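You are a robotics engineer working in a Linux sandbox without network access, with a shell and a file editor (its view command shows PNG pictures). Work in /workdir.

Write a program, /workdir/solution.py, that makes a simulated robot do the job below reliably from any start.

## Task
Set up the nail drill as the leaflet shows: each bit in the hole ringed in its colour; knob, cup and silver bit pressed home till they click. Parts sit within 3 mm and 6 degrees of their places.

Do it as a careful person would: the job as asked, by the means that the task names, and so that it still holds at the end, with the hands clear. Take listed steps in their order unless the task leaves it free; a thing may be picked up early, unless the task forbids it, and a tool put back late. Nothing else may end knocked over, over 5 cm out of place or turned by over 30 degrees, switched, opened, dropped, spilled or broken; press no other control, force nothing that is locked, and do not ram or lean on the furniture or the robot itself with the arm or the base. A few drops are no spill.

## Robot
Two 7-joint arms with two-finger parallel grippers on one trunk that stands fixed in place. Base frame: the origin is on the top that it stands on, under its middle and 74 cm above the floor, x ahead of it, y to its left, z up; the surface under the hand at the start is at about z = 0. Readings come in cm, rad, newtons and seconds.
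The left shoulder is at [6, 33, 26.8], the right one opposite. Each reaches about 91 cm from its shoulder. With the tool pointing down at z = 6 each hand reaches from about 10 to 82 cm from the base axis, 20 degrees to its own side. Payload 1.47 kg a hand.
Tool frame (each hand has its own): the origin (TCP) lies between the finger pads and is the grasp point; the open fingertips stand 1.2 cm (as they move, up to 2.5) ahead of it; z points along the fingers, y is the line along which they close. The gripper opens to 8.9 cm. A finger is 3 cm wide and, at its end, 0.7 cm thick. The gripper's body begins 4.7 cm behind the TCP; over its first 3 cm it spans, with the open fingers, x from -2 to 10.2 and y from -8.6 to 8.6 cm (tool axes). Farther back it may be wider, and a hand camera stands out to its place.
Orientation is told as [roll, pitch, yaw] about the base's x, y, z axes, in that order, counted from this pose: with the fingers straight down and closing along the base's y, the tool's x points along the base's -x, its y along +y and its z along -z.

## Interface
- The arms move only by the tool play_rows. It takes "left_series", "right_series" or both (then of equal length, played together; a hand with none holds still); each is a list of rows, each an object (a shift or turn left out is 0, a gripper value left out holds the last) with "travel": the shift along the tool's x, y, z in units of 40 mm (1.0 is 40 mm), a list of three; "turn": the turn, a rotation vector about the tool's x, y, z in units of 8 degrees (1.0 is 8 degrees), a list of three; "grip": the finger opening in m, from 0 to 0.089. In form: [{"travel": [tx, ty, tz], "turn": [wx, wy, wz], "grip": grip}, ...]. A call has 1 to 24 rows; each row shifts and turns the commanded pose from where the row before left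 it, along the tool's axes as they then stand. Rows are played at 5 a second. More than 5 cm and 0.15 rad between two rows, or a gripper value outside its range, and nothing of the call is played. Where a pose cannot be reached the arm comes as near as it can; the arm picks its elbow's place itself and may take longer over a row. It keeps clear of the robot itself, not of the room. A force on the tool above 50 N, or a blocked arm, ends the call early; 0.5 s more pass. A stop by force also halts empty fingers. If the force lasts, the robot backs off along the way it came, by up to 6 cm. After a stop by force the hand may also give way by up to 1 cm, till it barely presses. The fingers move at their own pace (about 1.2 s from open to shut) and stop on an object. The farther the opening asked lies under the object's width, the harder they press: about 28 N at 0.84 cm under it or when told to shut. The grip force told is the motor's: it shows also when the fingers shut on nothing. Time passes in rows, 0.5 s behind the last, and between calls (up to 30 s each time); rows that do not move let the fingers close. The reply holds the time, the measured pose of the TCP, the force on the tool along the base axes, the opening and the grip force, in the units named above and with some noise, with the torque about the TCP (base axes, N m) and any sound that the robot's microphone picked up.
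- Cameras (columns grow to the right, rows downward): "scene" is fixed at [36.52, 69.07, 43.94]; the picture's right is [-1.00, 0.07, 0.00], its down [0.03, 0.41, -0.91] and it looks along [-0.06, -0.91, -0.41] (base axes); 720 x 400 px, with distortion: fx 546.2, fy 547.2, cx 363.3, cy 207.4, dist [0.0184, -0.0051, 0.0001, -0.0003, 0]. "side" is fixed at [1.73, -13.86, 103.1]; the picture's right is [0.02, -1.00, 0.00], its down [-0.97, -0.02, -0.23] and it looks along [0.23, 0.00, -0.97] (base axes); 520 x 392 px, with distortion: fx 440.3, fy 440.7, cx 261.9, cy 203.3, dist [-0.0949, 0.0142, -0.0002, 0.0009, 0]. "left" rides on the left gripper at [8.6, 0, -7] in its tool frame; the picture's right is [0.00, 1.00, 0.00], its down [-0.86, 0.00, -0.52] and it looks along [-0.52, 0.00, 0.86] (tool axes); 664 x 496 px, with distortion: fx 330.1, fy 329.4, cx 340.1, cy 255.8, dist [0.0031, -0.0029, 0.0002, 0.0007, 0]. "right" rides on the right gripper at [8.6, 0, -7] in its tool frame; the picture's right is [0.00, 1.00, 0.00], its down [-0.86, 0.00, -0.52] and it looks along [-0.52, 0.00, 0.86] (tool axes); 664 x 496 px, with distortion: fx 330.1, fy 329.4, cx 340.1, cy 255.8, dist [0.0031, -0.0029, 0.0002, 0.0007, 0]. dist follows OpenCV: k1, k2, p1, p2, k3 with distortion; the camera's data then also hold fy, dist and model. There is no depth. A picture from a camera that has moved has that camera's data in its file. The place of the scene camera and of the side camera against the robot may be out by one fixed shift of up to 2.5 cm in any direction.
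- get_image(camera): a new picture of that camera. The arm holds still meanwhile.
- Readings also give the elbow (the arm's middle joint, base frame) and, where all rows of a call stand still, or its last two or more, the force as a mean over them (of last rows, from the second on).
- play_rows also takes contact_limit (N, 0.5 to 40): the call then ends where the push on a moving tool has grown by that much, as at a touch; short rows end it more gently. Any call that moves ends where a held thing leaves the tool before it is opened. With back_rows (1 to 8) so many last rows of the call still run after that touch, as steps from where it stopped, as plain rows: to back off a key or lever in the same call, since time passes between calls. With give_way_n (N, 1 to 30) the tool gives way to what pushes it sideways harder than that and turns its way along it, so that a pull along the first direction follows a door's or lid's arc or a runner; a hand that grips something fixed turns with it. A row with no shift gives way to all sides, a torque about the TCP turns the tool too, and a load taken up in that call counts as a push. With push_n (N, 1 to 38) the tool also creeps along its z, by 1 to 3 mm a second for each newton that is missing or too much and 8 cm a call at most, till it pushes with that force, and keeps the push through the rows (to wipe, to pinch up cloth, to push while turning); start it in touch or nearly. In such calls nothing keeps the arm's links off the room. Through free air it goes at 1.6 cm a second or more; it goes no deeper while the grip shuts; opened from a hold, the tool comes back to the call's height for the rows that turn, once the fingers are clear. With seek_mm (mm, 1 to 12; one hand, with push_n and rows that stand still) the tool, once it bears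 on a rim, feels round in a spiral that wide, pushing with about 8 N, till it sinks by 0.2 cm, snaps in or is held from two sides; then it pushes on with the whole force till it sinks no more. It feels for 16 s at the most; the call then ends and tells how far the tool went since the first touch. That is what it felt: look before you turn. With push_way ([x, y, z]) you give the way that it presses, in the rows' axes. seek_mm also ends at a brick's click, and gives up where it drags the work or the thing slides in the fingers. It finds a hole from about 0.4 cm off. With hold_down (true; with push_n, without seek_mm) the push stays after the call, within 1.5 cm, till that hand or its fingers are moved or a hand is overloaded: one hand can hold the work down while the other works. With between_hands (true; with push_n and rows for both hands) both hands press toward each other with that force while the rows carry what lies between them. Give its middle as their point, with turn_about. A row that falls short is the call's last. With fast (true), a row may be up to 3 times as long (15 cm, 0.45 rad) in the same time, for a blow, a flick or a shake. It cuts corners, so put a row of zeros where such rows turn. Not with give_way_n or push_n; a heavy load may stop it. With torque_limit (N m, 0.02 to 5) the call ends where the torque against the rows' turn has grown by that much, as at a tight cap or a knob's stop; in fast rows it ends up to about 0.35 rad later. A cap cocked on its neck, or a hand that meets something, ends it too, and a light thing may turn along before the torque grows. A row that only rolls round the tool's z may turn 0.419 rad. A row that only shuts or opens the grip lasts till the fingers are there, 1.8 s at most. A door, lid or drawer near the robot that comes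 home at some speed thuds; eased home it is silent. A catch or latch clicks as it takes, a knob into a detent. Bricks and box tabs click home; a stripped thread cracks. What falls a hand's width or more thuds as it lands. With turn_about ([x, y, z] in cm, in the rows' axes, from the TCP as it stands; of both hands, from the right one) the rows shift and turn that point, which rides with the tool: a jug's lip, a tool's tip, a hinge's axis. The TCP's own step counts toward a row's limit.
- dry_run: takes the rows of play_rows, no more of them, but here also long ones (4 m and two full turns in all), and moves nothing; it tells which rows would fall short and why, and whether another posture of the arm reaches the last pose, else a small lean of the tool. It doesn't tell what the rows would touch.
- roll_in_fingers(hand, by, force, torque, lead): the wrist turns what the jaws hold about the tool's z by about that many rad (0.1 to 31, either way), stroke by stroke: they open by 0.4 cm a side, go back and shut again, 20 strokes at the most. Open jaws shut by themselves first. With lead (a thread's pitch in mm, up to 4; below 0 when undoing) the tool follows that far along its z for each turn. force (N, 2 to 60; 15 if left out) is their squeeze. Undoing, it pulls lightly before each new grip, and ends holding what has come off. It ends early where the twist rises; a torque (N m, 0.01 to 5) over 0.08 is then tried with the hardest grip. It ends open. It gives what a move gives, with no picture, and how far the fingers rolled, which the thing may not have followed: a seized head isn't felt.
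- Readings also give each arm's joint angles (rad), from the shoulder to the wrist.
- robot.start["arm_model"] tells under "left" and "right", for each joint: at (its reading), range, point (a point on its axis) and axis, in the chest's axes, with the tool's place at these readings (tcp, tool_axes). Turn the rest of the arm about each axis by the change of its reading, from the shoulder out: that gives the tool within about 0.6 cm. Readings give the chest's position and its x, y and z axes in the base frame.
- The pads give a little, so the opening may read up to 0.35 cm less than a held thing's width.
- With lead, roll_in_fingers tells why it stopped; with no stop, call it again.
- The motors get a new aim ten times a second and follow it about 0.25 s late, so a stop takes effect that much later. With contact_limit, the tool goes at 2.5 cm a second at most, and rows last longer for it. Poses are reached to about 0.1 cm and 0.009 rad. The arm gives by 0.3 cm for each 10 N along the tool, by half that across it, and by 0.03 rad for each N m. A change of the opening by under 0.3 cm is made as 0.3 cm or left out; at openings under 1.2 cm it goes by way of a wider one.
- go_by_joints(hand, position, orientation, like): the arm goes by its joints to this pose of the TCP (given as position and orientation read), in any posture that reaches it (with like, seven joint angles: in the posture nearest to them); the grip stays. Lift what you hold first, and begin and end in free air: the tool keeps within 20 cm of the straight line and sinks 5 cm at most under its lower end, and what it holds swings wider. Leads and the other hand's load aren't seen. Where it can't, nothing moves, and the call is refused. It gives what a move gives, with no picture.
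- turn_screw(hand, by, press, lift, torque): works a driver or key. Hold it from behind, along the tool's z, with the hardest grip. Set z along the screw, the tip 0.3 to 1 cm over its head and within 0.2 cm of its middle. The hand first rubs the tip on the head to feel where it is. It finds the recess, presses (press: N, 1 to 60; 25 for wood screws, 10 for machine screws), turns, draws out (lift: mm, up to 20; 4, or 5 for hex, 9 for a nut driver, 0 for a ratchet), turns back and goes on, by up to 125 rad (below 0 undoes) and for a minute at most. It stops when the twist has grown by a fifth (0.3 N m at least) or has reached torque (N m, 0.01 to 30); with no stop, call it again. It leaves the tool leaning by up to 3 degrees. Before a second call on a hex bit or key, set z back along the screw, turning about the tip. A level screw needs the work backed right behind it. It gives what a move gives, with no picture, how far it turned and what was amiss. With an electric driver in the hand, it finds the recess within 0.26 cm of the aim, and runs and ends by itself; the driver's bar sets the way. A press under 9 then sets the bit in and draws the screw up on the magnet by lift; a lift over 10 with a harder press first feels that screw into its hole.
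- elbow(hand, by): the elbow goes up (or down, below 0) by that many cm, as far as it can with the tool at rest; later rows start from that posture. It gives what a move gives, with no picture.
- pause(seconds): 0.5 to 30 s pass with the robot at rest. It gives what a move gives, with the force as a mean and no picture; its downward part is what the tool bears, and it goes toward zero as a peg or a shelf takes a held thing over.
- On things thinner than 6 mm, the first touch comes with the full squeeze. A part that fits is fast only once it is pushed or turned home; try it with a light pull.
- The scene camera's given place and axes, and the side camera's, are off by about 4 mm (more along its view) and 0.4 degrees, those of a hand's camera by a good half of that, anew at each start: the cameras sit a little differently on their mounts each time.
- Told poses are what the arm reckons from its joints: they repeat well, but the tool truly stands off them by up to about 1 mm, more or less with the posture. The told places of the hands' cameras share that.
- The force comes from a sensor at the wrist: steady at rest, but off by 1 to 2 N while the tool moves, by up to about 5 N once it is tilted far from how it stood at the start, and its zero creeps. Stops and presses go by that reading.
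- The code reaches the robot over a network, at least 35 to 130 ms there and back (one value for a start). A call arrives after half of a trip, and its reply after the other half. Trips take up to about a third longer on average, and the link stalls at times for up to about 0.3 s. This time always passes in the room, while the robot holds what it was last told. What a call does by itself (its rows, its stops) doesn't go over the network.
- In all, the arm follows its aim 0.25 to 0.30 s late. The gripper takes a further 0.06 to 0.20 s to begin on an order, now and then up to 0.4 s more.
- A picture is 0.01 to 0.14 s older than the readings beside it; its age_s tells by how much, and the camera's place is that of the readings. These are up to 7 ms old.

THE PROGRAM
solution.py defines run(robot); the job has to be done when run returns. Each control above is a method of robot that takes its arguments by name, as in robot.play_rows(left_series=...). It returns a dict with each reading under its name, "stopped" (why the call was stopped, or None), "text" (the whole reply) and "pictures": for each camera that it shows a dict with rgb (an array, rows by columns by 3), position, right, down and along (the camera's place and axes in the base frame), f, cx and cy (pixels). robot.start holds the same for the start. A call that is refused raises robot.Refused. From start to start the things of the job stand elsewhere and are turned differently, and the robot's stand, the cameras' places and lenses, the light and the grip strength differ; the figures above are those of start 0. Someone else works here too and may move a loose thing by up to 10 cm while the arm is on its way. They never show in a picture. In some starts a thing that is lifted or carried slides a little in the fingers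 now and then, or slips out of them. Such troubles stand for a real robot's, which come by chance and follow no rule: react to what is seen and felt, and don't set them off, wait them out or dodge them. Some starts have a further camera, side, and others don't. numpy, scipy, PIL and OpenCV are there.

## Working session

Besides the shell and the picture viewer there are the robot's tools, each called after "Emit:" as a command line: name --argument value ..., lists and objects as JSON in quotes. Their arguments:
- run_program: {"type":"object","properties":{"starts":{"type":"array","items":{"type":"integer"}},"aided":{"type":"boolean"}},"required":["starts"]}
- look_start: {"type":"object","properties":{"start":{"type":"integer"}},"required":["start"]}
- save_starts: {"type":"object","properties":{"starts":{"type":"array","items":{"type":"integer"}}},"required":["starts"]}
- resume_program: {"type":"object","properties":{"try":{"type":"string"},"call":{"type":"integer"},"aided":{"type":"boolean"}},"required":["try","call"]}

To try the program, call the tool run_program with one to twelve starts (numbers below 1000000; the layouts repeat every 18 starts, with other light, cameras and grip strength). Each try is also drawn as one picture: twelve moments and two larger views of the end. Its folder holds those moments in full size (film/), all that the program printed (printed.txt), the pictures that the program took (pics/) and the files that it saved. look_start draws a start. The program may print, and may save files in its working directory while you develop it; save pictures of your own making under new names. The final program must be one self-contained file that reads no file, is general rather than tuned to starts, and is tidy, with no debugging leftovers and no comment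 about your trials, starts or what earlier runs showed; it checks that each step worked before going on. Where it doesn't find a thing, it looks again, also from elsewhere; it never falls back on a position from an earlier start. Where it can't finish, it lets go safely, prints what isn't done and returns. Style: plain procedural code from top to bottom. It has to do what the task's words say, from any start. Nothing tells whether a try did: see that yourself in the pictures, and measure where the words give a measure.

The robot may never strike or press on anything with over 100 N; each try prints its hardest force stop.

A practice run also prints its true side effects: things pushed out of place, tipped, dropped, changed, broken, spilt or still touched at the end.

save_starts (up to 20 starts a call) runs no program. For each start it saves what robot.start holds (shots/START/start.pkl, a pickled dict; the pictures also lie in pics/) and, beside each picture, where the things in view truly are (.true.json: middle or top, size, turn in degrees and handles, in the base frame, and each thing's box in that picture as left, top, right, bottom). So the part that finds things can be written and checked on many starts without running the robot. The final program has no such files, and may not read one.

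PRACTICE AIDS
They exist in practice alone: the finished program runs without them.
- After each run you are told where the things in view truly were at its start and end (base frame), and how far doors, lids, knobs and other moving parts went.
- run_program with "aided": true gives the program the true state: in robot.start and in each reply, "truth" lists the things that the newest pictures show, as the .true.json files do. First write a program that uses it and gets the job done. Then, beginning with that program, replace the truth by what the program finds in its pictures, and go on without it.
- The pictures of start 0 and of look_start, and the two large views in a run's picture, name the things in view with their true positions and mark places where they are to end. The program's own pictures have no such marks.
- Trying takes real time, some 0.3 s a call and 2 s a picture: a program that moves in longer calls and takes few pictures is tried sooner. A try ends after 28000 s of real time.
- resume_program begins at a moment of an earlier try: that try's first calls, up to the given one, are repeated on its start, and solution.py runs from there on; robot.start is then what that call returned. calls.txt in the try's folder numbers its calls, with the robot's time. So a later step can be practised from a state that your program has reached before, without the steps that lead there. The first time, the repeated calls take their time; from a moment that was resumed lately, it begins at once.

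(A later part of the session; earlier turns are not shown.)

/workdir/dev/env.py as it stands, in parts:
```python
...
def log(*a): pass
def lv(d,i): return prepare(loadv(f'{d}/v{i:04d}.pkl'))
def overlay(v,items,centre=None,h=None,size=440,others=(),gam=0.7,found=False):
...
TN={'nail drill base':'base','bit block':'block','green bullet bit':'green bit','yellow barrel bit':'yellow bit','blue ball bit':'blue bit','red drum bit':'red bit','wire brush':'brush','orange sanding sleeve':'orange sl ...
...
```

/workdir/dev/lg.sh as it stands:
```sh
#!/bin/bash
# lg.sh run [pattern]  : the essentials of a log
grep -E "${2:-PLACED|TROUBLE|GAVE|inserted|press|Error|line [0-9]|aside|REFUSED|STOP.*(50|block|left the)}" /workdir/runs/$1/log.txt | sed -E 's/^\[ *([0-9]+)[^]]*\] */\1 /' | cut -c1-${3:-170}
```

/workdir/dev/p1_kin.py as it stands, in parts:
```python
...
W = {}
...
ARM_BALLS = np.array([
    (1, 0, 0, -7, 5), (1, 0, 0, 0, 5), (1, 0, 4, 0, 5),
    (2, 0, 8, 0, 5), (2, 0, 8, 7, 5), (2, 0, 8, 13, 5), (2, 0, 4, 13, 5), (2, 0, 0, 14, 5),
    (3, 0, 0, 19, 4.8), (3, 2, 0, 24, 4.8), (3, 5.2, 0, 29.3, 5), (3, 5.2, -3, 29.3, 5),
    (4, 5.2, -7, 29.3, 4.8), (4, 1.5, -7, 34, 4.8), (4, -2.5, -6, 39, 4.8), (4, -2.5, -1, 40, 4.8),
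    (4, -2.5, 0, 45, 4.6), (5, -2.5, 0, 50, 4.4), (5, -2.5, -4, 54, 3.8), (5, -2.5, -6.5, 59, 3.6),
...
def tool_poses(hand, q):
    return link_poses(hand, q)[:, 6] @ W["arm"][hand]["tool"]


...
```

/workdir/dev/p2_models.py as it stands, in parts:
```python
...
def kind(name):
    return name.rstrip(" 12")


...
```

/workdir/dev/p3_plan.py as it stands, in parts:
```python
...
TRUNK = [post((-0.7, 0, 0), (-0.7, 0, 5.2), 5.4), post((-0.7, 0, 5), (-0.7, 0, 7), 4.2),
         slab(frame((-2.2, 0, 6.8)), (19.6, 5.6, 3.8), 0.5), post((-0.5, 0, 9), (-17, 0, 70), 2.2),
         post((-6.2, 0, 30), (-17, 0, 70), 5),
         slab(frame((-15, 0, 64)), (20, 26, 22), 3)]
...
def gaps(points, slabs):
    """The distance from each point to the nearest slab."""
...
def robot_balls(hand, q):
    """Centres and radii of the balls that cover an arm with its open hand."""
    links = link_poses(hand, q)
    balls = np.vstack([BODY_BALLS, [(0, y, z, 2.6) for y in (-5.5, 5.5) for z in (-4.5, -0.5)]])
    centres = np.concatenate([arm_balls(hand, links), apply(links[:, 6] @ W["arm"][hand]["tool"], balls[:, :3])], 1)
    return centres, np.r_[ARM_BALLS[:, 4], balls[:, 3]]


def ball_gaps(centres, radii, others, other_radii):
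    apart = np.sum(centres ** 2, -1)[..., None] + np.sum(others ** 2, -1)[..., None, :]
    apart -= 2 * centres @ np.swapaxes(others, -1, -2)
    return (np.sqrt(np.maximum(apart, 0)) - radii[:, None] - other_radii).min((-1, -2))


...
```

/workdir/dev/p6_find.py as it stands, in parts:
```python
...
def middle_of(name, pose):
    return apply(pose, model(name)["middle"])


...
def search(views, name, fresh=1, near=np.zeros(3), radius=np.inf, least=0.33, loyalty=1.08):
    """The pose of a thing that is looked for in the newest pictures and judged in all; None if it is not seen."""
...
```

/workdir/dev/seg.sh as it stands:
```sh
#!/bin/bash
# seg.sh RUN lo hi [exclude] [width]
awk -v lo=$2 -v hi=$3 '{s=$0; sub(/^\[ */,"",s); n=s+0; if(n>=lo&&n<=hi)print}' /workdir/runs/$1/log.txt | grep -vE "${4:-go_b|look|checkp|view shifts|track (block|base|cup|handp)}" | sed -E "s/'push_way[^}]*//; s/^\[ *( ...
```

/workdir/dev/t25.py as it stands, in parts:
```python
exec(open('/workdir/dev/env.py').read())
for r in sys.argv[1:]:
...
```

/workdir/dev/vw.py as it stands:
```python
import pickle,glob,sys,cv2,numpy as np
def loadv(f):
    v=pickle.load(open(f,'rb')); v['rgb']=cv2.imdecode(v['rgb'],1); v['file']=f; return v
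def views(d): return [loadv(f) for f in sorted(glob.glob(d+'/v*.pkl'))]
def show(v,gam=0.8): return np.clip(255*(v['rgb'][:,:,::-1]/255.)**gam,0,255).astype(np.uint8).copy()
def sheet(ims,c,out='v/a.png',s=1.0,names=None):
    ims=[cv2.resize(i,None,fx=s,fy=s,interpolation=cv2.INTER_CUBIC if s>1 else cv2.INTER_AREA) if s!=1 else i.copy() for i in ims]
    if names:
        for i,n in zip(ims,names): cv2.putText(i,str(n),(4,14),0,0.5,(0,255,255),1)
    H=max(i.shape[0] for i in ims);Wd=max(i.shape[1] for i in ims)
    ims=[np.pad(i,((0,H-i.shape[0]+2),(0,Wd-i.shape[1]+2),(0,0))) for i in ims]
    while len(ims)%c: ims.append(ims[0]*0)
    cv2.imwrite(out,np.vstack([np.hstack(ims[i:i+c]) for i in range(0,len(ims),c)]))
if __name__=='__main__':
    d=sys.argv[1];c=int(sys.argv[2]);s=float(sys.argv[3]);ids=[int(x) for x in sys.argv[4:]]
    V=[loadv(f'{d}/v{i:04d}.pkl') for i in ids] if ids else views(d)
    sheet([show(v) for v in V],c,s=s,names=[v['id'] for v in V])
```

```bash
cd /workdir && cat > dev/t26.py <<'E'
# prior grip against truth at the first look of each carry
exec(open('/workdir/dev/env.py').read())
for r in sys.argv[1:]:
  d='/workdir/runs/'+r; out=[]
  ids=[int(f[-8:-4]) for f in sorted(glob.glob(d+'/v*.pkl'))]
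  last=None;prev=-9
  for i in ids:
    v=loadv(f'{d}/v{i:04d}.pkl')
    if v['hand'] not in v['held']:
        if not v['held']: last=None
        continue
    name,grip=v['held'][v['hand']]
    if last==name: continue
    last=name
    p=v['tool']@grip; m=middle_of(name,p)
    T=[x for x in v['truth'] or [] if TN[x['name']]==kind(name) and np.linalg.norm(np.subtract(x['centre'],m))<2.5]
    if not T: out.append(f"{i} {name[:7]} -"); continue
    e=v['tool'][:3,:3].T@(T[0]['centre']-m)
    out.append(f"{i} {name[:7]} {e[0]:.2f},{e[1]:.2f},{e[2]:.2f} t{T[0]['tilt']:.0f}/{np.degrees(np.arccos(min(1,p[2,2]))):.0f}")
  print(r,' | '.join(out))
E
python dev/t26.py 019_start2 019_start3 019_start4 019_start6; dev/lg.sh 019_start6 "TROUBLE|STOP.*(left the|block)|heard|aside|found" 150 | sed -n '12,$p'
```

```text
019_start2 45 block 0.06,-0.06,0.31 t0/0 | 79 red bit -0.11,-0.01,-0.10 t0/0 | 243 green b -0.12,0.02,0.02 t2/0 | 271 yellow  0.05,-0.10,0.00 t1/0 | 300 pink bi -0.03,-0.00,-0.11 t0/0 | 329 white b -0.04,0.01,-0.05 t2/0 | 356 orange  -0.27,-0.04,-0.03 t0/0 | 382 purple  -0.27,0.01,-0.03 t0/0 | 413 orange  -0.18,-0.03,-0.03 t0/0 | 439 purple  -0.18,-0.03,-0.06 t0/0 | 469 hood -0.01,0.03,-0.02 t0/0 | 504 knob -0.08,-0.03,-0.08 t0/0 | 541 brush 0.06,-0.06,0.01 t0/0 | 593 cup -0.03,0.04,0.32 t1/0 | 624 handpie 0.01,-0.05,0.08 t0/0 | 657 silver  -
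019_start3 45 block 0.04,-0.00,0.03 t0/0 | 90 red bit -0.05,-0.07,0.13 t1/0 | 119 blue bi -0.09,0.00,-0.08 t1/0 | 150 green b -0.08,-0.10,-0.08 t3/0 | 178 yellow  -0.02,-0.05,-0.01 t0/0 | 209 pink bi -0.04,-0.04,0.01 t2/0 | 241 white b -0.11,-0.08,0.09 t2/0 | 266 orange  -0.01,0.01,0.04 t0/0 | 293 purple  0.09,-0.06,-0.07 t0/0 | 320 orange  0.05,0.02,-0.02 t0/0 | 451 purple  -0.05,-0.03,-0.09 t0/0 | 480 hood -0.07,0.00,0.11 t0/0 | 516 knob 0.21,-0.03,-0.05 t0/0 | 551 brush 0.13,-0.01,-0.04 t1/0
019_start4 41 block -0.11,0.10,0.09 t0/0 | 73 red bit -0.02,0.04,0.03 t1/0 | 99 blue bi -0.06,0.01,-0.05 t0/0 | 126 green b 0.01,0.10,-0.01 t3/0 | 154 yellow  0.05,0.10,-0.02 t1/0 | 183 pink bi 0.05,0.10,-0.05 t6/0 | 212 white b -0.05,0.14,-0.00 t4/0 | 258 orange  -0.35,-0.03,0.07 t0/0 | 309 purple  -0.20,0.00,-0.03 t0/0 | 339 orange  -0.33,0.10,-0.06 t0/0 | 368 purple  -0.06,0.20,-0.08 t1/0 | 394 hood 0.04,-0.03,0.04 t0/0 | 425 knob 0.02,-0.02,0.07 t0/0 | 457 brush 0.24,-0.02,-0.04 t0/0 | 618 cup 0.02,-0.08,0.15 t1/0 | 664 handpie -0.02,0.10,0.11 t1/0 | 694 silver  -
019_start6 45 block -0.08,0.02,0.04 t0/0 | 76 red bit -0.01,0.09,0.10 t0/0 | 160 blue bi 0.00,-0.06,-0.04 t0/0 | 186 green b -0.11,-0.04,-0.14 t3/0 | 214 yellow  -0.03,0.02,-0.08 t0/0 | 242 pink bi 0.01,0.03,-0.05 t2/0 | 269 white b 0.02,0.05,-0.05 t2/0 | 325 orange  -0.32,-0.06,0.17 t1/0 | 357 purple  -0.11,-0.07,0.06 t1/0 | 386 orange  -0.19,0.03,-0.07 t0/0 | 414 purple  -0.26,-0.01,0.04 t0/0 | 441 hood 0.09,0.01,0.11 t0/0 | 471 knob 0.01,-0.06,0.05 t1/0 | 502 brush 0.10,-0.03,-0.02 t0/0 | 535 cup 0.04,0.03,0.12 t0/0 | 575 handpie -0.06,-0.02,0.12 t0/0 | 656 silver  0.05,0.01,0.08 t6/0
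29 found blue bit 0.63 [19.93 23.35  0.12] z[-0.42  0.9   0.13] yaw-155.2
32 found handpiece 0.56 [ 31.58 -36.03   1.8 ] z[-0.19 -0.98  0.  ] yaw-10.7
94 REFUSED go_by_joints it found no way there; nothing moved [ 1.54 -0.8  -0.75  3.04  2.39 -0.74  0.35]
95 REFUSED go_by_joints it found no way there; nothing moved [ 1.54 -0.8  -0.75  3.04  2.39 -0.74  0.35]
96 REFUSED go_by_joints it found no way there; nothing moved [ 1.54 -0.8  -0.75  3.04  2.39 -0.74  0.35]
96 REFUSED go_by_joints it found no way there; nothing moved [ 1.54 -0.8  -0.75  3.04  2.39 -0.74  0.35]
97 REFUSED go_by_joints it found no way there; nothing moved [ 1.54 -0.8  -0.75  3.04  2.39 -0.74  0.35]
98 REFUSED go_by_joints it found no way there; nothing moved [ 1.54 -0.8  -0.75  3.04  2.39 -0.74  0.35]
99 REFUSED go_by_joints it found no way there; nothing moved [ 1.54 -0.8  -0.75  3.04  2.39 -0.74  0.35]
99 REFUSED go_by_joints it found no way there; nothing moved [ 1.54 -0.8  -0.75  3.04  2.39 -0.74  0.35]
100 REFUSED go_by_joints it found no way there; nothing moved [ 1.54 -0.8  -0.75  3.04  2.39 -0.74  0.35]
101 REFUSED go_by_joints it found no way there; nothing moved [ 1.54 -0.8  -0.75  3.04  2.39 -0.74  0.35]
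101 REFUSED go_by_joints it found no way there; nothing moved [ 1.54 -0.8  -0.75  3.04  2.39 -0.74  0.35]
101 REFUSED go_by_joints it found no way there; nothing moved [ 1.54 -0.8  -0.75  3.04  2.39 -0.74  0.35]
101 REFUSED go_by_joints it found no way there; nothing moved [ 1.54 -0.8  -0.75  3.04  2.39 -0.74  0.35]
101 REFUSED go_by_joints it found no way there; nothing moved [ 1.54 -0.8  -0.75  3.04  2.39 -0.74  0.35]
101 REFUSED go_by_joints it found no way there; nothing moved [ 1.54 -0.8  -0.75  3.04  2.39 -0.74  0.35]
101 TROUBLE the left arm has no free way
105 TROUBLE the fingers met something over the blue bit: None
105 REFUSED go_by_joints it found no way there; nothing moved [ 1.54 -0.79 -0.75  3.04  2.39 -0.74  0.37]
105 REFUSED go_by_joints it found no way there; nothing moved [ 1.54 -0.78 -0.76  3.04  2.37 -0.72  0.38]
105 REFUSED go_by_joints it found no way there; nothing moved [ 1.54 -0.78 -0.76  3.04  2.37 -0.72  0.38]
105 REFUSED go_by_joints it found no way there; nothing moved [ 1.54 -0.78 -0.76  3.04  2.37 -0.72  0.38]
108 REFUSED go_by_joints it found no way there; nothing moved [ 1.54 -0.79 -0.75  3.04  2.39 -0.74  0.37]
109 REFUSED go_by_joints it found no way there; nothing moved [ 1.54 -0.79 -0.75  3.04  2.39 -0.74  0.37]
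110 REFUSED go_by_joints it found no way there; nothing moved [ 1.54 -0.79 -0.75  3.04  2.39 -0.74  0.37]
110 REFUSED go_by_joints it found no way there; nothing moved [ 1.54 -0.79 -0.75  3.04  2.39 -0.74  0.37]
111 REFUSED go_by_joints it found no way there; nothing moved [ 1.54 -0.79 -0.75  3.04  2.39 -0.74  0.37]
112 REFUSED go_by_joints it found no way there; nothing moved [ 1.54 -0.79 -0.75  3.04  2.39 -0.74  0.37]
113 REFUSED go_by_joints it found no way there; nothing moved [ 1.54 -0.79 -0.75  3.04  2.39 -0.74  0.37]
113 REFUSED go_by_joints it found no way there; nothing moved [ 1.54 -0.79 -0.75  3.04  2.39 -0.74  0.37]
114 REFUSED go_by_joints it found no way there; nothing moved [ 1.54 -0.79 -0.75  3.04  2.39 -0.74  0.37]
114 REFUSED go_by_joints it found no way there; nothing moved [ 1.54 -0.79 -0.75  3.04  2.39 -0.74  0.37]
114 REFUSED go_by_joints it found no way there; nothing moved [ 1.54 -0.79 -0.75  3.04  2.39 -0.74  0.37]
114 TROUBLE the left arm has no free way
117 found blue bit 0.61 [17.67 29.21  0.13] z[ 0.35 -0.93  0.13] yaw20.8
133 aside blue bit 3.6 [28.    8.95  2.84] z[ 0.    0.14 -0.99] yaw90.0
133 REFUSED go_by_joints it found no way there; nothing moved [ 1.58 -0.37 -0.67  2.75  1.1  -0.09  1.57]
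134 REFUSED go_by_joints it found no way there; nothing moved [ 1.58 -0.37 -0.67  2.75  1.1  -0.09  1.57]
141 TROUBLE the blue bit has to be taken anew
152 REFUSED go_by_joints it found no way there; nothing moved [ 1.07 -0.17  0.01  2.56 -0.67  0.47 -1.89]
152 REFUSED go_by_joints it found no way there; nothing moved [ 0.65 -0.16 -0.14  2.64 -1.32 -0.29 -0.61]
153 REFUSED go_by_joints it found no way there; nothing moved [ 0.65 -0.16 -0.14  2.64 -1.32 -0.29 -0.61]
155 REFUSED go_by_joints it found no way there; nothing moved [ 1.07 -0.17  0.01  2.56 -0.67  0.47 -1.89]
155 REFUSED go_by_joints it found no way there; nothing moved [ 0.85 -0.16 -0.05  2.61 -0.98  0.09 -1.27]
288 REFUSED go_by_joints it found no way there; nothing moved [ 1.72 -1.2  -1.46  2.77  2.36 -1.15 -1.45]
289 REFUSED go_by_joints it found no way there; nothing moved [ 1.72 -1.2  -1.46  2.77  2.36 -1.15 -1.45]
290 REFUSED go_by_joints it found no way there; nothing moved [ 1.72 -1.2  -1.46  2.77  2.36 -1.15 -1.45]
291 REFUSED go_by_joints it found no way there; nothing moved [ 1.72 -1.2  -1.46  2.77  2.36 -1.15 -1.45]
291 REFUSED go_by_joints it found no way there; nothing moved [ 1.72 -1.2  -1.46  2.77  2.36 -1.15 -1.45]
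291 REFUSED go_by_joints it found no way there; nothing moved [ 1.71 -1.2  -1.45  2.76  2.37 -1.16 -1.46]
291 REFUSED go_by_joints it found no way there; nothing moved [ 1.71 -1.2  -1.45  2.76  2.37 -1.16 -1.46]
291 REFUSED go_by_joints it found no way there; nothing moved [ 1.71 -1.2  -1.45  2.76  2.37 -1.16 -1.46]
292 REFUSED go_by_joints it found no way there; nothing moved [ 1.72 -1.2  -1.46  2.77  2.36 -1.15 -1.45]
293 REFUSED go_by_joints it found no way there; nothing moved [ 1.72 -1.2  -1.46  2.77  2.36 -1.15 -1.45]
293 REFUSED go_by_joints it found no way there; nothing moved [ 1.71 -1.2  -1.44  2.76  2.38 -1.16 -1.46]
293 REFUSED go_by_joints it found no way there; nothing moved [ 1.71 -1.2  -1.44  2.76  2.38 -1.16 -1.46]
294 REFUSED go_by_joints it found no way there; nothing moved [ 1.72 -1.2  -1.46  2.77  2.36 -1.15 -1.45]
295 REFUSED go_by_joints it found no way there; nothing moved [ 1.72 -1.2  -1.46  2.77  2.36 -1.15 -1.45]
296 REFUSED go_by_joints it found no way there; nothing moved [ 1.72 -1.2  -1.46  2.77  2.36 -1.15 -1.45]
297 REFUSED go_by_joints it found no way there; nothing moved [ 1.72 -1.2  -1.46  2.77  2.36 -1.15 -1.45]
297 TROUBLE the right arm has no free way
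297 REFUSED go_by_joints it found no way there; nothing moved [ 1.72 -1.22 -1.45  2.77  2.35 -1.16 -1.43]
298 REFUSED go_by_joints it found no way there; nothing moved [ 1.72 -1.22 -1.45  2.77  2.35 -1.16 -1.43]
298 REFUSED go_by_joints it found no way there; nothing moved [ 1.72 -1.22 -1.45  2.77  2.35 -1.16 -1.43]
298 REFUSED go_by_joints it found no way there; nothing moved [ 1.72 -1.22 -1.45  2.77  2.35 -1.16 -1.43]
298 REFUSED go_by_joints it found no way there; nothing moved [ 1.72 -1.22 -1.45  2.77  2.35 -1.16 -1.43]
298 REFUSED go_by_joints it found no way there; nothing moved [ 1.72 -1.22 -1.45  2.77  2.35 -1.16 -1.43]
298 REFUSED go_by_joints it found no way there; nothing moved [ 1.72 -1.22 -1.45  2.77  2.35 -1.16 -1.43]
298 REFUSED go_by_joints it found no way there; nothing moved [ 1.72 -1.22 -1.45  2.77  2.35 -1.16 -1.43]
298 REFUSED go_by_joints it found no way there; nothing moved [ 1.72 -1.22 -1.45  2.77  2.35 -1.16 -1.43]
298 REFUSED go_by_joints it found no way there; nothing moved [ 1.72 -1.22 -1.45  2.77  2.35 -1.16 -1.43]
298 REFUSED go_by_joints it found no way there; nothing moved [ 1.72 -1.22 -1.45  2.77  2.35 -1.16 -1.43]
298 REFUSED go_by_joints it found no way there; nothing moved [ 1.72 -1.22 -1.45  2.77  2.35 -1.16 -1.43]
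298 REFUSED go_by_joints it found no way there; nothing moved [ 1.72 -1.22 -1.45  2.77  2.35 -1.16 -1.43]
298 REFUSED go_by_joints it found no way there; nothing moved [ 1.72 -1.22 -1.45  2.77  2.35 -1.16 -1.43]
298 REFUSED go_by_joints it found no way there; nothing moved [ 1.72 -1.22 -1.45  2.77  2.35 -1.16 -1.43]
298 REFUSED go_by_joints it found no way there; nothing moved [ 1.72 -1.22 -1.45  2.77  2.35 -1.16 -1.43]
298 TROUBLE the right arm has no free way
298 REFUSED go_by_joints it found no way there; nothing moved [ 1.72 -1.22 -1.45  2.77  2.35 -1.16 -1.43]
298 REFUSED go_by_joints it found no way there; nothing moved [ 1.72 -1.22 -1.45  2.77  2.35 -1.16 -1.43]
298 REFUSED go_by_joints it found no way there; nothing moved [ 1.72 -1.22 -1.45  2.77  2.35 -1.16 -1.43]
298 REFUSED go_by_joints it found no way there; nothing moved [ 1.72 -1.22 -1.45  2.77  2.35 -1.16 -1.43]
298 REFUSED go_by_joints it found no way there; nothing moved [ 1.72 -1.22 -1.45  2.77  2.35 -1.16 -1.43]
298 REFUSED go_by_joints it found no way there; nothing moved [ 1.72 -1.22 -1.45  2.77  2.35 -1.16 -1.43]
298 REFUSED go_by_joints it found no way there; nothing moved [ 1.72 -1.22 -1.45  2.77  2.35 -1.16 -1.43]
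298 REFUSED go_by_joints it found no way there; nothing moved [ 1.72 -1.22 -1.45  2.77  2.35 -1.16 -1.43]
298 REFUSED go_by_joints it found no way there; nothing moved [ 1.72 -1.22 -1.45  2.77  2.35 -1.16 -1.43]
298 REFUSED go_by_joints it found no way there; nothing moved [ 1.72 -1.22 -1.45  2.77  2.35 -1.16 -1.43]
298 REFUSED go_by_joints it found no way there; nothing moved [ 1.72 -1.22 -1.45  2.77  2.35 -1.16 -1.43]
298 REFUSED go_by_joints it found no way there; nothing moved [ 1.72 -1.22 -1.45  2.77  2.35 -1.16 -1.43]
298 REFUSED go_by_joints it found no way there; nothing moved [ 1.72 -1.22 -1.45  2.77  2.35 -1.16 -1.43]
298 REFUSED go_by_joints it found no way there; nothing moved [ 1.72 -1.22 -1.45  2.77  2.35 -1.16 -1.43]
298 REFUSED go_by_joints it found no way there; nothing moved [ 1.72 -1.22 -1.45  2.77  2.35 -1.16 -1.43]
298 REFUSED go_by_joints it found no way there; nothing moved [ 1.72 -1.22 -1.45  2.77  2.35 -1.16 -1.43]
298 TROUBLE the right arm has no free way
302 found orange sleeve 1 0.64 [ 15.84 -28.19   0.  ] z[0. 0. 1.] yaw-52.5
311 TROUBLE the fingers met something over the orange sleeve 1: None
320 REFUSED go_by_joints it found no way there; nothing moved [ 0.26 -0.47  0.06  2.79  0.76  0.81  1.35]
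320 REFUSED go_by_joints it found no way there; nothing moved [ 0.62 -0.65 -0.28  2.74  1.22  0.28  0.61]
349 REFUSED go_by_joints it found no way there; nothing moved [ 0.95 -0.5  -0.41  2.66  1.33 -0.03  0.87]
350 REFUSED go_by_joints it found no way there; nothing moved [ 0.95 -0.5  -0.41  2.66  1.33 -0.03  0.87]
480 play l 8 {'push_n': 22, 'push_way': [-0.0019999986666669333, -0.001999994666670933, 0.9999960000053333]} [26.78, -23.59, 7.79] F [-0.3, 10.8, 20.3
480 pressed 22 to -0.15 ['heard: snap']
527 REFUSED go_by_joints it found no way there; nothing moved [ 0.48 -0.02 -0.34  2.2  -1.28  0.37  0.58]
554 play r 8 {'push_n': 22, 'push_way': [0.8843034144368689, -0.025201034033251187, 0.46623210861002484]} [34.08, -23.97, 8.54] F [-2.6, -1.4, 20.8] w
554 pressed 22 to 0.21 ['heard: snap']
602 go_b r 0  [38.83, 15.05, 10.3] F [1.0, -0.6, 0.5] w 0.0 g 23.2  dq2.55 q[0.9 0.5 0.  1.7 0.1 0.9 2.5] STOP stopped (right hand): the held thing le
602 TROUBLE the right arm was stopped on its way: stopped (right hand): the held thing left the tool; the commanded pose is now the measured one
608 found silver bit 0.33 [60.92 54.24  0.14] z[0.99 0.1  0.1 ] yaw95.8
614 TROUBLE the silver bit is not where it was
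635 go_b l 0  [40.94, 6.9, 14.38] F [-3.5, -5.3, 4.2] w 0.0 g 21.0  dq1.15 q[ 0.6 -0.   0.1  2.4 -0.   0.8 -0.3] STOP stopped (left hand): the held th
635 TROUBLE the left arm was stopped on its way: stopped (left hand): the held thing left the tool; the commanded pose is now the measured one
641 found silver bit 0.5 [46.37  6.86  0.14] z[-0.65  0.75  0.1 ] yaw-139.2
649 REFUSED go_by_joints it found no way there; nothing moved [ 0.96  0.55 -0.46  1.42 -0.55  2.73  2.4 ]
665 play r 8 {'push_n': 22, 'push_way': [-0.9975516131161108, 0.006549485257030385, -0.06962674351363876]} [34.65, -21.9, 18.15] F [-0.3, -0.5, 18.2] 
665 pressed 22 to -0.04 ['heard: snap']
```

```bash
cd /workdir && cat > dev/t27.py <<'E'
exec(open('/workdir/dev/env.py').read())
import re
ok=[];bad=[]
for f in sorted(glob.glob('/workdir/runs/01[0-9]_*/log.txt'))+sorted(glob.glob('/workdir/runs/02[0-9]_*/log.txt')):
    L=open(f).read().split('\n'); cur={}
    for i,l in enumerate(L):
        m=re.search(r'go_b ([lr]) .* dq([\d.]+) q\[([^\]]*)\]',l)
        if m: cur[m[1]]=np.array(m[3].split(),float); ok.append((m[1],cur[m[1]],float(m[2])))
        m=re.search(r'REFUSED go_by.*\[([^\]]*)\]',l)
        if m:
            h=next((re.search(r'go_b ([lr])',x)[1] for x in L[i:] if 'go_b ' in x),'l')
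            t=next((x for x in L[i:i+30] if 'TROUBLE the' in x or 'go_b ' in x),'')
            if 'TROUBLE' in t: h='l' if 'left' in t else 'r'
            bad.append((h,np.array(m[1].split(),float),cur.get(h),f[14:25]))
pickle.dump((ok,bad),open('/workdir/dev/refusals.pkl','wb'))
H={'l':'left','r':'right'}
def feats(h,q):
    hand=H[h]; c,r=robot_balls(hand,q[None]); link=np.r_[ARM_BALLS[:,0],np.full(len(r)-len(ARM_BALLS),7)]
    near,far=link<4,link>5; lo,hi=W['arm'][hand]['range']
    own=ball_gaps(c[:,far],r[far],c[:,near],r[near])[0]
    g=gaps(c[0],TRUNK)-r
    return own,g[(link>3)&(link<6)].min(),g[link>5].min(),np.minimum(q-lo,hi-q).min(),*tool_poses(hand,q)[0][:3,3]
print(W['arm']['left']['range'])
U=[]
for h,q,c,f in bad:
    for u in U:
        if u[0]==h and np.abs(u[1]-q).max()<0.1: u[2]+=1; u[3]=min(u[3],np.abs(c-q).max() if c is not None else 9); break
    else: U.append([h,q,1,np.abs(c-q).max() if c is not None else 9,f])
for h,q,n,dist,f in U:
    if dist<0.7 or n>3: print(f,h,n,round(dist,1),q,np.round(feats(h,q),1))
F=np.array([feats(h,q) for h,q,dq in ok]); print(len(ok),len(U),np.percentile(F[:,:4],(0,0.5,2,5),axis=0).round(1).tolist())
E
python dev/t27.py
```

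```text
Traceback (most recent call last):
  File "/workdir/dev/t27.py", line 14, in <module>
    bad.append((h,np.array(m[1].split(),float),cur.get(h),f[14:25]))
                  ~~~~~~~~^^^^^^^^^^^^^^^^^^^^
ValueError: could not convert string to float: '0.8716419914899467,'
```

```bash
cd /workdir && sed -n '/^ARM_BALLS/,$p' dev/p1_kin.py | head -130
```

```text
ARM_BALLS = np.array([
    (1, 0, 0, -7, 5), (1, 0, 0, 0, 5), (1, 0, 4, 0, 5),
    (2, 0, 8, 0, 5), (2, 0, 8, 7, 5), (2, 0, 8, 13, 5), (2, 0, 4, 13, 5), (2, 0, 0, 14, 5),
    (3, 0, 0, 19, 4.8), (3, 2, 0, 24, 4.8), (3, 5.2, 0, 29.3, 5), (3, 5.2, -3, 29.3, 5),
    (4, 5.2, -7, 29.3, 4.8), (4, 1.5, -7, 34, 4.8), (4, -2.5, -6, 39, 4.8), (4, -2.5, -1, 40, 4.8),
    (4, -2.5, 0, 45, 4.6), (5, -2.5, 0, 50, 4.4), (5, -2.5, -4, 54, 3.8), (5, -2.5, -6.5, 59, 3.6),
    (5, -2.5, -6, 63.5, 4.2), (6, -2.5, 0, 63.5, 4.6), (6, -6.5, 0, 63.5, 4.6), (6, -10.1, 0, 61, 4.4),
    (6, -10.1, 0, 65, 4.4), (6, -10.1, 0, 69, 4.4)])
# Balls that cover the gripper's body and its camera, in the tool frame.
BODY_BALLS = np.array(
    [(0, 0, -16, 4.4), (0, 1.6, -12, 4), (0, -1.6, -12, 4)]
    + [(0, y, -8, 3.2) for y in (-2.7, 0, 2.7)] + [(0, y, -6.2, 1.9) for y in (-3.6, 0, 3.6)]
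    + [(-4.4, y, z, 1.9) for y in (-1, 1) for z in (-9, -12)]
    + [(8.6, 0, -7, 2.0), (9.6, 0, -8.6, 2.0), (6.5, 0, -9.5, 1.1), (4.6, 0, -10.7, 1.1)])


def fingertip(width):
    """How far the fingertips stand ahead of the TCP at an opening."""
    return np.sqrt(30.25 - (width / 2 - 0.9) ** 2) - 2.98


def finger_poses(width):
    """The two fingers in the tool frame: the origin at the pad's tip, y along the finger and z outward."""
    return [frame((0.07, side * width / 2, fingertip(width) - 0.12), np.column_stack([-side * X, Z, side * Y]))
            for side in (-1, 1)]


def hand_balls(width):
    """Balls that cover the hand at an opening, in the tool frame; the fingers come last."""
    tip, y = fingertip(width), width / 2
    finger = [(x, y + 0.33, tip - z, 0.33) for x in (-1.25, -0.62, 0, 0.62, 1.25) for z in (0.33, 1.0, 1.8, 2.7, 3.6)]
    finger += [(x, y + 0.85, tip - z, 0.5) for x in (-0.4, 0.4) for z in (1.3, 2.2, 3.2)]
    finger += [(x, y + 1.2, tip - 4.8, 0.9) for x in (-0.7, 0.7)]
    finger += [(0, y + 2.8, tip - 6.0, 1.2), (0, 5.0 + 0.42 * width * (1 - width / 33), tip - 7.4, 1.3)]
    finger = np.array(finger)
    return np.vstack([BODY_BALLS, finger, finger * (1, -1, 1, 1)])


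def link_poses(hand, q):
    """How each link stands against the upright arm, for many postures at once."""
    arm = W["arm"][hand]
    q = np.atleast_2d(q)
    step = np.tile(np.eye(4), (len(q), 7, 1, 1))
    step[..., :3, :3] += np.sin(q)[..., None, None] * arm["k"] + (1 - np.cos(q))[..., None, None] * arm["kk"]
    step[..., :3, 3] = arm["point"] - (step[..., :3, :3] @ arm["point"][..., None])[..., 0]
    for i in range(1, 7):
        step[:, i] = step[:, i - 1] @ step[:, i]
    return step


def read_arms(start):
    """Turns the told arm model back to the upright posture."""
    W["arm"] = {}
    for hand in HANDS:
        told = start["arm_model"][hand]
        axis, point = unit(np.array(told["axis"])), np.array(told["point"]) + start["chest position"]
        tool = frame(np.add(told["tcp"], start["chest position"]),
                     Rotation.from_matrix(np.transpose(told["tool_axes"])).as_matrix())
        for i in range(7):
            back = frame(point[i]) @ frame(turn=-told["at"][i] * axis[i]) @ frame(-point[i])
            axis[i + 1:], point[i + 1:] = axis[i + 1:] @ back[:3, :3].T, apply(back, point[i + 1:])
            tool = back @ tool
        k = np.array([np.cross(np.eye(3), a) for a in axis])
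        W["arm"][hand] = dict(axis=axis, point=point, tool=tool, k=k, kk=k @ k, range=np.array(told["range"]).T)


def tool_poses(hand, q):
    return link_poses(hand, q)[:, 6] @ W["arm"][hand]["tool"]


def arm_balls(hand, links):
    arm = W["arm"][hand]
    centres = np.c_[ARM_BALLS[:, 1:4] * (1, arm["axis"][0, 2], 1) + arm["point"][0], np.ones(len(ARM_BALLS))]
    return (links[:, ARM_BALLS[:, 0].astype(int) - 1] @ centres[..., None])[..., :3, 0]


def solve(hand, goals, q, rounds):
    """Damped least squares from postures q to tool poses; tells which of them arrived."""
    arm = W["arm"][hand]
    low, high = arm["range"] + [[0.06], [-0.06]]
    for step in range(rounds + 1):
        links = link_poses(hand, q)
        tool = links[:, 6] @ arm["tool"]
        miss = np.c_[goals[..., :3, 3] - tool[:, :3, 3], 20 * turn_between(tool, goals)]
        if step == rounds:
            return q, np.abs(miss).max(1) < 0.1
        axes = (links[..., :3, :3] @ arm["axis"][..., None])[..., 0]
        points = (links[..., :3, :3] @ arm["point"][..., None])[..., 0] + links[..., :3, 3]
        effect = np.concatenate([np.cross(axes, tool[:, None, :3, 3] - points), 20 * axes], 2)
        effect *= np.clip(np.minimum(q - low, high - q) / 0.3, 0.3, 1)[..., None]
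        change = (effect @ np.linalg.solve(effect.transpose(0, 2, 1) @ effect + 2 * np.eye(6), miss[..., None]))[..., 0]
        change *= np.clip(np.minimum(q - low, high - q) / 0.3, 0.3, 1)
        q = np.clip(q + change / np.maximum(1, np.abs(change).max(1, keepdims=True) / 0.6), low, high)


def first_guesses(hand, goals):
    """For each tool pose, postures with the elbow upright or leaning and the wrist either way round."""
    arm = W["arm"][hand]
    wrist = goals[:, :3, 3] - 25 * goals[:, :3, 2] - arm["point"][0]
    heading = np.arctan2(wrist[:, 1], wrist[:, 0]) * arm["axis"][0, 2]
    stretch = np.clip(np.linalg.norm(wrist, axis=1) / 64, 0.2, 0.98)
    bend = 2 * np.arccos(stretch) + 0.3
    lift = np.pi / 2 - np.arcsin(unit(wrist)[:, 2]) - np.arccos(stretch)
    guesses = []
    for lean, flip in ((0, 0), (0.8, 0), (-0.8, 0), (0, 1.7), (0, -1.7), (0.8, -1.7), (-0.8, 1.7)):
        q = np.zeros((len(goals), 7))
        q[:, 0], q[:, 1], q[:, 2], q[:, 3], q[:, 4] = heading - lean, lift, lean, bend, flip
        q[:, 5] = np.pi - bend - lift
        rest = turn_between(tool_poses(hand, q), goals)
        q[:, 6] = np.sum(rest * goals[:, :3, 2], 1) * arm["axis"][6, 2]
        guesses.append(np.clip(q, *(arm["range"] + [[0.2], [-0.2]])))
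    return np.stack(guesses, 1)
```

```bash
cd /workdir && sed -i "s/m=re.search(r'REFUSED go_by/m=re.search(r'  REFUSED go_by/" dev/t27.py && python dev/t27.py
```

```text
Traceback (most recent call last):
  File "/workdir/dev/t27.py", line 14, in <module>
    bad.append((h,np.array(m[1].split(),float),cur.get(h),f[14:25]))
                  ~~~~~~~~^^^^^^^^^^^^^^^^^^^^
ValueError: could not convert string to float: '0.8716419914899467,'
```

```bash
cd /workdir && sed -i "s/np.array(m\[1\].split(),float),cur/np.array(m[1].replace(',',' ').split(),float),cur/" dev/t27.py && python dev/t27.py
```

```text
Traceback (most recent call last):
  File "/workdir/dev/t27.py", line 14, in <module>
    bad.append((h,np.array(m[1].replace(',',' ').split(),float),cur.get(h),f[14:25]))
                  ~~~~~~~~^^^^^^^^^^^^^^^^^^^^^^^^^^^^^^^^^^^^^
ValueError: could not convert string to float: 'cpu'
```

```bash
cd /workdir && sed -i "s/r'  REFUSED go_by.\*\\\\\[/r'  REFUSED go_by.*moved \\\\[/" dev/t27.py && grep -n REFUSED dev/t27.py && python dev/t27.py
```

```text
9:        m=re.search(r'  REFUSED go_by.*moved \[([^\]]*)\]',l)Traceback (most recent call last):
  File "/workdir/dev/t27.py", line 14, in <module>
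    bad.append((h,np.array(m[1].replace(',',' ').split(),float),cur.get(h),f[14:25]))
                  ~~~~~~~~^^^^^^^^^^^^^^^^^^^^^^^^^^^^^^^^^^^^^
ValueError: could not convert string to float: 'cpu'
```

```bash
cd /workdir && sed -i "s/moved \\\\\[(\[^\\\\\]\]\*)/moved \\\\[([-0-9. ]*)/" dev/t27.py && grep -n REFUSED dev/t27.py && python dev/t27.py
```

```text
9:        m=re.search(r'  REFUSED go_by.*moved \[([-0-9. ]*)\]',l)
[[-3.054 -2.025 -3.054 -0.052 -3.054 -1.658 -3.054]
 [ 3.054  2.059  3.054  3.159  3.054  3.107  3.054]]
013_start0/ l 977 0.3 [ 1.18 -0.98  0.14  2.61 -1.67 -0.77  0.27] [ 15.4  10.3  -4.8   0.5 -10.    0.9  47.3]
013_start0/ l 975 0.2 [ 1.08 -0.99  0.15  2.6  -1.78 -0.93  0.41] [15.4 10.5 -4.7  0.6 -9.6  2.9 45. ]
014_start0/ r 4 0.7 [ 1.24 -0.51 -0.28  2.69  1.39 -0.05  1.04] [17.6 20.2 22.4  0.5 37.2 -1.2 27.2]
014_start0/ r 2 0.6 [ 0.76 -0.62 -0.65  2.72  1.1   0.01  1.26] [ 16.7  19.4  24.6   0.4  50.7 -30.7  26.5]
014_start0/ r 2 0.6 [ 0.88  0.37 -0.11  1.72 -1.5   0.09  1.55] [25.  27.8 33.4  1.4 52.9 20.8 29.7]
019_start2/ l 80 0.0 [-0.63  0.53 -0.79  2.6  -2.58 -1.08 -0.33] [ 3.4 22.4 -0.3  0.5 14.6 39.6  7.3]
019_start2/ l 2 0.6 [ 0.64 -0.26  0.04  2.7  -1.43  0.24  1.72] [17.3 22.6 20.6  0.5 38.1  5.3 15.7]
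019_start2/ l 2 0.6 [ 0.74 -1.04 -0.9   2.83  1.16 -0.51  1.81] [13.5 16.3 21.8  0.3 45.2 49.4 26.5]
019_start2/ l 3 0.4 [ 1.22 -0.03 -0.45  1.98  1.51 -0.26  0.29] [21.8 22.5 35.2  1.2 58.5  1.4 43.1]
019_start2/ r 2 0.6 [ 0.74  0.14  0.26  2.61 -0.18 -0.61  0.05] [18.9 20.7 17.7  0.5 32.1 14.6 19.7]
019_start3/ l 1 0.5 [ 0.92 -1.71  0.5   1.4  -0.35  1.4   1.96] [ 25.6  24.2  28.7   0.3 -26.9  45.8  73.3]
019_start3/ l 1 0.3 [ 0.8  -1.49  0.45  1.46 -0.29  1.49  1.94] [ 25.6  26.5  17.1   0.5 -15.8  32.8  76.6]
019_start4/ r 2 0.6 [ 0.78 -0.62 -0.68  2.64  1.03 -0.08  2.56] [ 19.   22.1  27.2   0.5  53.5 -34.2  31.1]
019_start4/ l 2 0.5 [ 2.77 -1.47  0.23  2.22  0.11  1.53 -1.37] [17.1 26.3 21.   0.3 -9.  37.1 53.7]
019_start4/ r 2 0.5 [-0.01  0.05 -0.05  2.2  -1.33 -0.33 -0.33] [ 22.1  29.7  36.1   1.   63.5 -21.7  30. ]
019_start6/ l 30 0.0 [ 1.54 -0.8  -0.75  3.04  2.39 -0.74  0.35] [ 2.6 13.1  1.8  0.1 18.4 26.4  7.2]
019_start6/ l 2 0.6 [ 0.65 -0.16 -0.14  2.64 -1.32 -0.29 -0.61] [19.  26.1 21.6  0.5 37.2 -0.7 19.8]
019_start6/ l 1 0.7 [ 0.85 -0.16 -0.05  2.61 -0.98  0.09 -1.27] [19.9 22.4 16.1  0.5 35.3 -3.7 17.6]
019_start6/ r 48 0.0 [ 1.72 -1.2  -1.46  2.77  2.36 -1.15 -1.45] [  4.3  17.9   0.5   0.4  16.5 -28.8   7.6]
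019_start6/ r 2 0.7 [ 0.95 -0.5  -0.41  2.66  1.33 -0.03  0.87] [ 18.5  20.9  26.4   0.5  48.  -15.2  27.3]
1506 40 [[1.0, 2.6, -6.1, 0.1], [2.8, 5.9, -0.6, 0.2], [3.5, 9.1, 1.0, 0.3], [5.5, 12.0, 2.9, 0.4]]
```

```bash
cd /workdir && cat dev/fake.py | head -90; ls dev; dev/seg.sh 019_start3 326 452 "go_b|look|checkp|view shifts|track|play" 110 | head -40
```

```text
exec(open('/workdir/dev/env.py').read())
VERB=[0]
def log(*a):
    if VERB[0]: print(*a)
def keep(*a): pass
def checkpoint(): pass
COUNT=dict(swing=0)
def swing(hand,goal):
    W['q'][hand]=goal; W['tool'][hand]=tool_poses(hand,goal)[0]; COUNT['swing']+=1; return True
def move(hand,*legs,width=None,**o):
    for goal,_ in legs:
        q,ok=solve(hand,goal[None],W['q'][hand][None],12)
        if not ok[0]: print('   !! move not reached',hand)
        W['q'][hand]=q[0]; W['tool'][hand]=goal.copy()
    if width is not None: W['width'][hand]=width
    return dict(stopped=None,text='click')
def set_width(hand,w):
    W['width'][hand]=w if w>0 else GRIPS[kind(W['wanted'])][2]
    return dict(stopped=None,text='')
def play(hand,rows,**o): return dict(stopped=None,text='click')
def look(hand): return None
def review(view,wanted): W['wanted']=wanted
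def measure_grip(hand,place): return 0
def look_at_seat(*a): return []
def track(views,name,pose,*a): return pose,1
def load(f):
    W['refused']={h:[] for h in HANDS}
    W.update(pickle.load(open(f,'rb')),views=[])
_route=route
def route(hand,goal):
    t=time.time();w=_route(hand,goal)
    if w is None and VERB[0]:
        sl=obstacles(W["held"].get(hand, ())[:1]);e=np.array([W['q'][hand],goal])
        print('   noroute',hand,e.round(2).tolist(),'room',free_room(hand,e,sl),'arm',arm_room(hand,e,sl),pp(W['tool'][hand]),'->',pp(tool_poses(hand,goal)[0]),round(time.time()-t,1))
        pickle.dump(({k:v for k,v in W.items() if k not in('robot','models','views')},hand,goal),open('/tmp/noroute.pkl','wb'))
        if VERB[0]>1: sys.exit()
    return w
def job(steps):
    for n,p in steps:
        t=time.time();COUNT['swing']=0
        try: set_in(n,p)
        except Trouble as e:
            print('FAIL',e);W['held'].clear();W['at'][n]=home(p);W['in'][n]=p['holder']
            for h in HANDS: swing(h,W['park'][h])
        log('time',n,round(time.time()-t,1),COUNT)
def brief(steps):
    global log,print
    out=[];_p=print
    def log(*a):
        k=a[0].strip()
        if k=='plan': out.append(f"{a[1][:4]}:{a[2][0]}{a[3]}")
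        if k=='aside': out.append(f"ASIDE{a[2]}")
        if k=='stand_at': out.append('x')
        if k=='watch cost': out.append(f"w{a[1]}/{a[3]}")
        if k=='TROUBLE' and 'anew' not in str(a[1]): out.append(f"[{a[1]}]")
        if k=='time': out.append(f"({a[2]:.0f}s) |")
    print=lambda *a: out.append('FAIL') if a[0]=='FAIL' else None
    job(steps);print=_p;print(' '.join(out))
ba.py
base.py
build.sh
cache_24.pkl
cache_25.pkl
cache_26.pkl
cache_27.pkl
cache_28.pkl
cache_29.pkl
cache_31.pkl
e1.py
e2.py
e3.py
e4.py
e5.py
e6.py
ed.py
env.py
fake.py
ks.py
lg.sh
log.py
mont.py
p1_kin.py
p2_models.py
p3_plan.py
p4_cam.py
p5_fit.py
p6_find.py
p7_survey.py
p8_work.py
p9_job.py
prof.py
rect.py
refusals.pkl
res.sh
seg.sh
t1.py
t10.py
t11.py
t12.py
t13.py
t14.py
t15.py
t16.py
t17.py
t18.py
t19.py
t2.py
t20.py
t21.py
t22.py
t23.py
t24.py
t25.py
t26.py
t27.py
t3.py
t4.py
t5.py
t6.py
t7.py
t8.py
t9.py
t_ik.py
vw.py
x1.py
326 inserted to -0.04 short 0.0 of 1.4 [-0.05  0.04 -0.04] z[ 0. -0.  1.] yaw-22.7
328 part vs seat 0.45 [-0.42  0.3   0.08] z[ 0.59 -0.31  0.75] yaw-22.0
332 part vs seat 0.32 [ 0.83 -0.35  1.64] z[ 0.3  -0.15  0.94] yaw-22.4
335 part vs seat 0.29 [ 0.93 -0.32  1.47] z[ 0.3  -0.15  0.94] yaw-22.5
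338 part vs seat 0.26 [ 0.96 -0.42  1.76] z[ 0.3  -0.15  0.94] yaw-22.5
340 inserted to 0.0 short 0.22 of 1.4 [ 1.93 -0.82  0.  ] z[ 0.26 -0.13  0.96] yaw-22.5
342 part vs seat 0.23 [ 1.99 -0.81 -0.07] z[ 0.26 -0.13  0.96] yaw-22.5
346 part vs seat 0.27 [ 2.02 -0.87  0.28] z[ 0.26 -0.13  0.96] yaw-22.6
349 part vs seat 0.29 [ 2.03 -0.87  0.28] z[ 0.26 -0.13  0.96] yaw-22.6
352 part vs seat 0.2 [ 2.02 -0.87  0.28] z[ 0.26 -0.13  0.96] yaw-22.6
354 inserted to -0.35 short 0.22 of 1.4 [ 2.85 -1.23 -0.35] z[ 0.23 -0.12  0.97] yaw-22.6
356 part vs seat 0.29 [ 2.87 -1.25 -0.36] z[ 0.23 -0.12  0.97] yaw-22.6
360 part vs seat 0.41 [ 2.97 -1.36  0.34] z[ 0.23 -0.12  0.96] yaw-22.7
363 part vs seat 0.41 [ 2.94 -1.35  0.36] z[ 0.25 -0.14  0.96] yaw-22.7
366 part vs seat 0.39 [ 2.95 -1.34  0.35] z[ 0.25 -0.14  0.96] yaw-22.7
368 inserted to -0.34 short 0.26 of 1.4 [ 3.01 -1.31 -0.34] z[ 0.24 -0.14  0.96] yaw-22.6
370 part vs seat 0.29 [ 3.03 -1.32 -0.35] z[ 0.24 -0.14  0.96] yaw-22.6
374 part vs seat 0.4 [ 3.17 -1.42  1.08] z[ 0.24 -0.14  0.96] yaw-22.6
377 part vs seat 0.4 [ 3.17 -1.42  1.08] z[ 0.25 -0.14  0.96] yaw-22.6
380 part vs seat 0.36 [ 3.17 -1.42  1.08] z[ 0.25 -0.14  0.96] yaw-22.6
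382 inserted to 0.22 short 0.24 of 1.4 [ 3.3  -1.45  0.22] z[ 0.24 -0.13  0.96] yaw-22.8
384 part vs seat 0.41 [ 3.28 -1.43  0.24] z[ 0.24 -0.13  0.96] yaw-22.7
388 part vs seat 0.37 [ 3.32 -1.46  1.28] z[ 0.24 -0.13  0.96] yaw-22.8
391 part vs seat 0.38 [ 3.47 -1.48  1.26] z[ 0.23 -0.13  0.96] yaw-22.7
394 part vs seat 0.47 [ 3.59 -1.6   1.26] z[ 0.23 -0.13  0.96] yaw-22.7
396 inserted to 0.22 short 0.21 of 1.4 [ 3.58 -1.48  0.22] z[ 0.23 -0.13  0.97] yaw-22.7
398 part vs seat 0.44 [ 3.6  -1.49  0.22] z[ 0.23 -0.13  0.97] yaw-22.8
402 part vs seat 0.43 [ 3.77 -1.67  1.56] z[ 0.22 -0.13  0.97] yaw-22.7
405 part vs seat 0.41 [ 3.77 -1.66  1.58] z[ 0.22 -0.12  0.97] yaw-22.7
408 part vs seat 0.4 [ 3.88 -1.63  1.55] z[ 0.22 -0.12  0.97] yaw-22.7
410 inserted to -0.0 short 0.2 of 1.4 [ 3.84 -1.6  -0.  ] z[ 0.21 -0.12  0.97] yaw-22.8
412 part vs seat 0.45 [ 3.86 -1.61 -0.03] z[ 0.21 -0.12  0.97] yaw-22.8
413 TROUBLE the orange sleeve 2 does not go in
421 watch cost 3.1 of 1.4
423 part vs seat 0.37 [-0.03  0.07  5.98] z[0.06 0.07 1.  ] yaw-134.6
427 part vs seat 0.41 [-0.32 -0.29  2.25] z[0.45 0.35 0.82] yaw-133.0
430 part vs seat 0.4 [ 0.07 -0.03  2.18] z[ 0.   -0.01  1.  ] yaw-134.8
431 inserted to -0.21 short 0.0 of 1.4 [-0.06 -0.06 -0.21] z[0.01 0.01 1.  ] yaw-134.8
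433 part vs seat 0.42 [ 0.01  0.06 -0.1 ] z[-0.   -0.01  1.  ] yaw-134.8
438 PLACED orange sleeve 2 0.68 [ 0.03  0.06 -0.11] z[-0.   -0.01  1.  ] yaw-134.8
```

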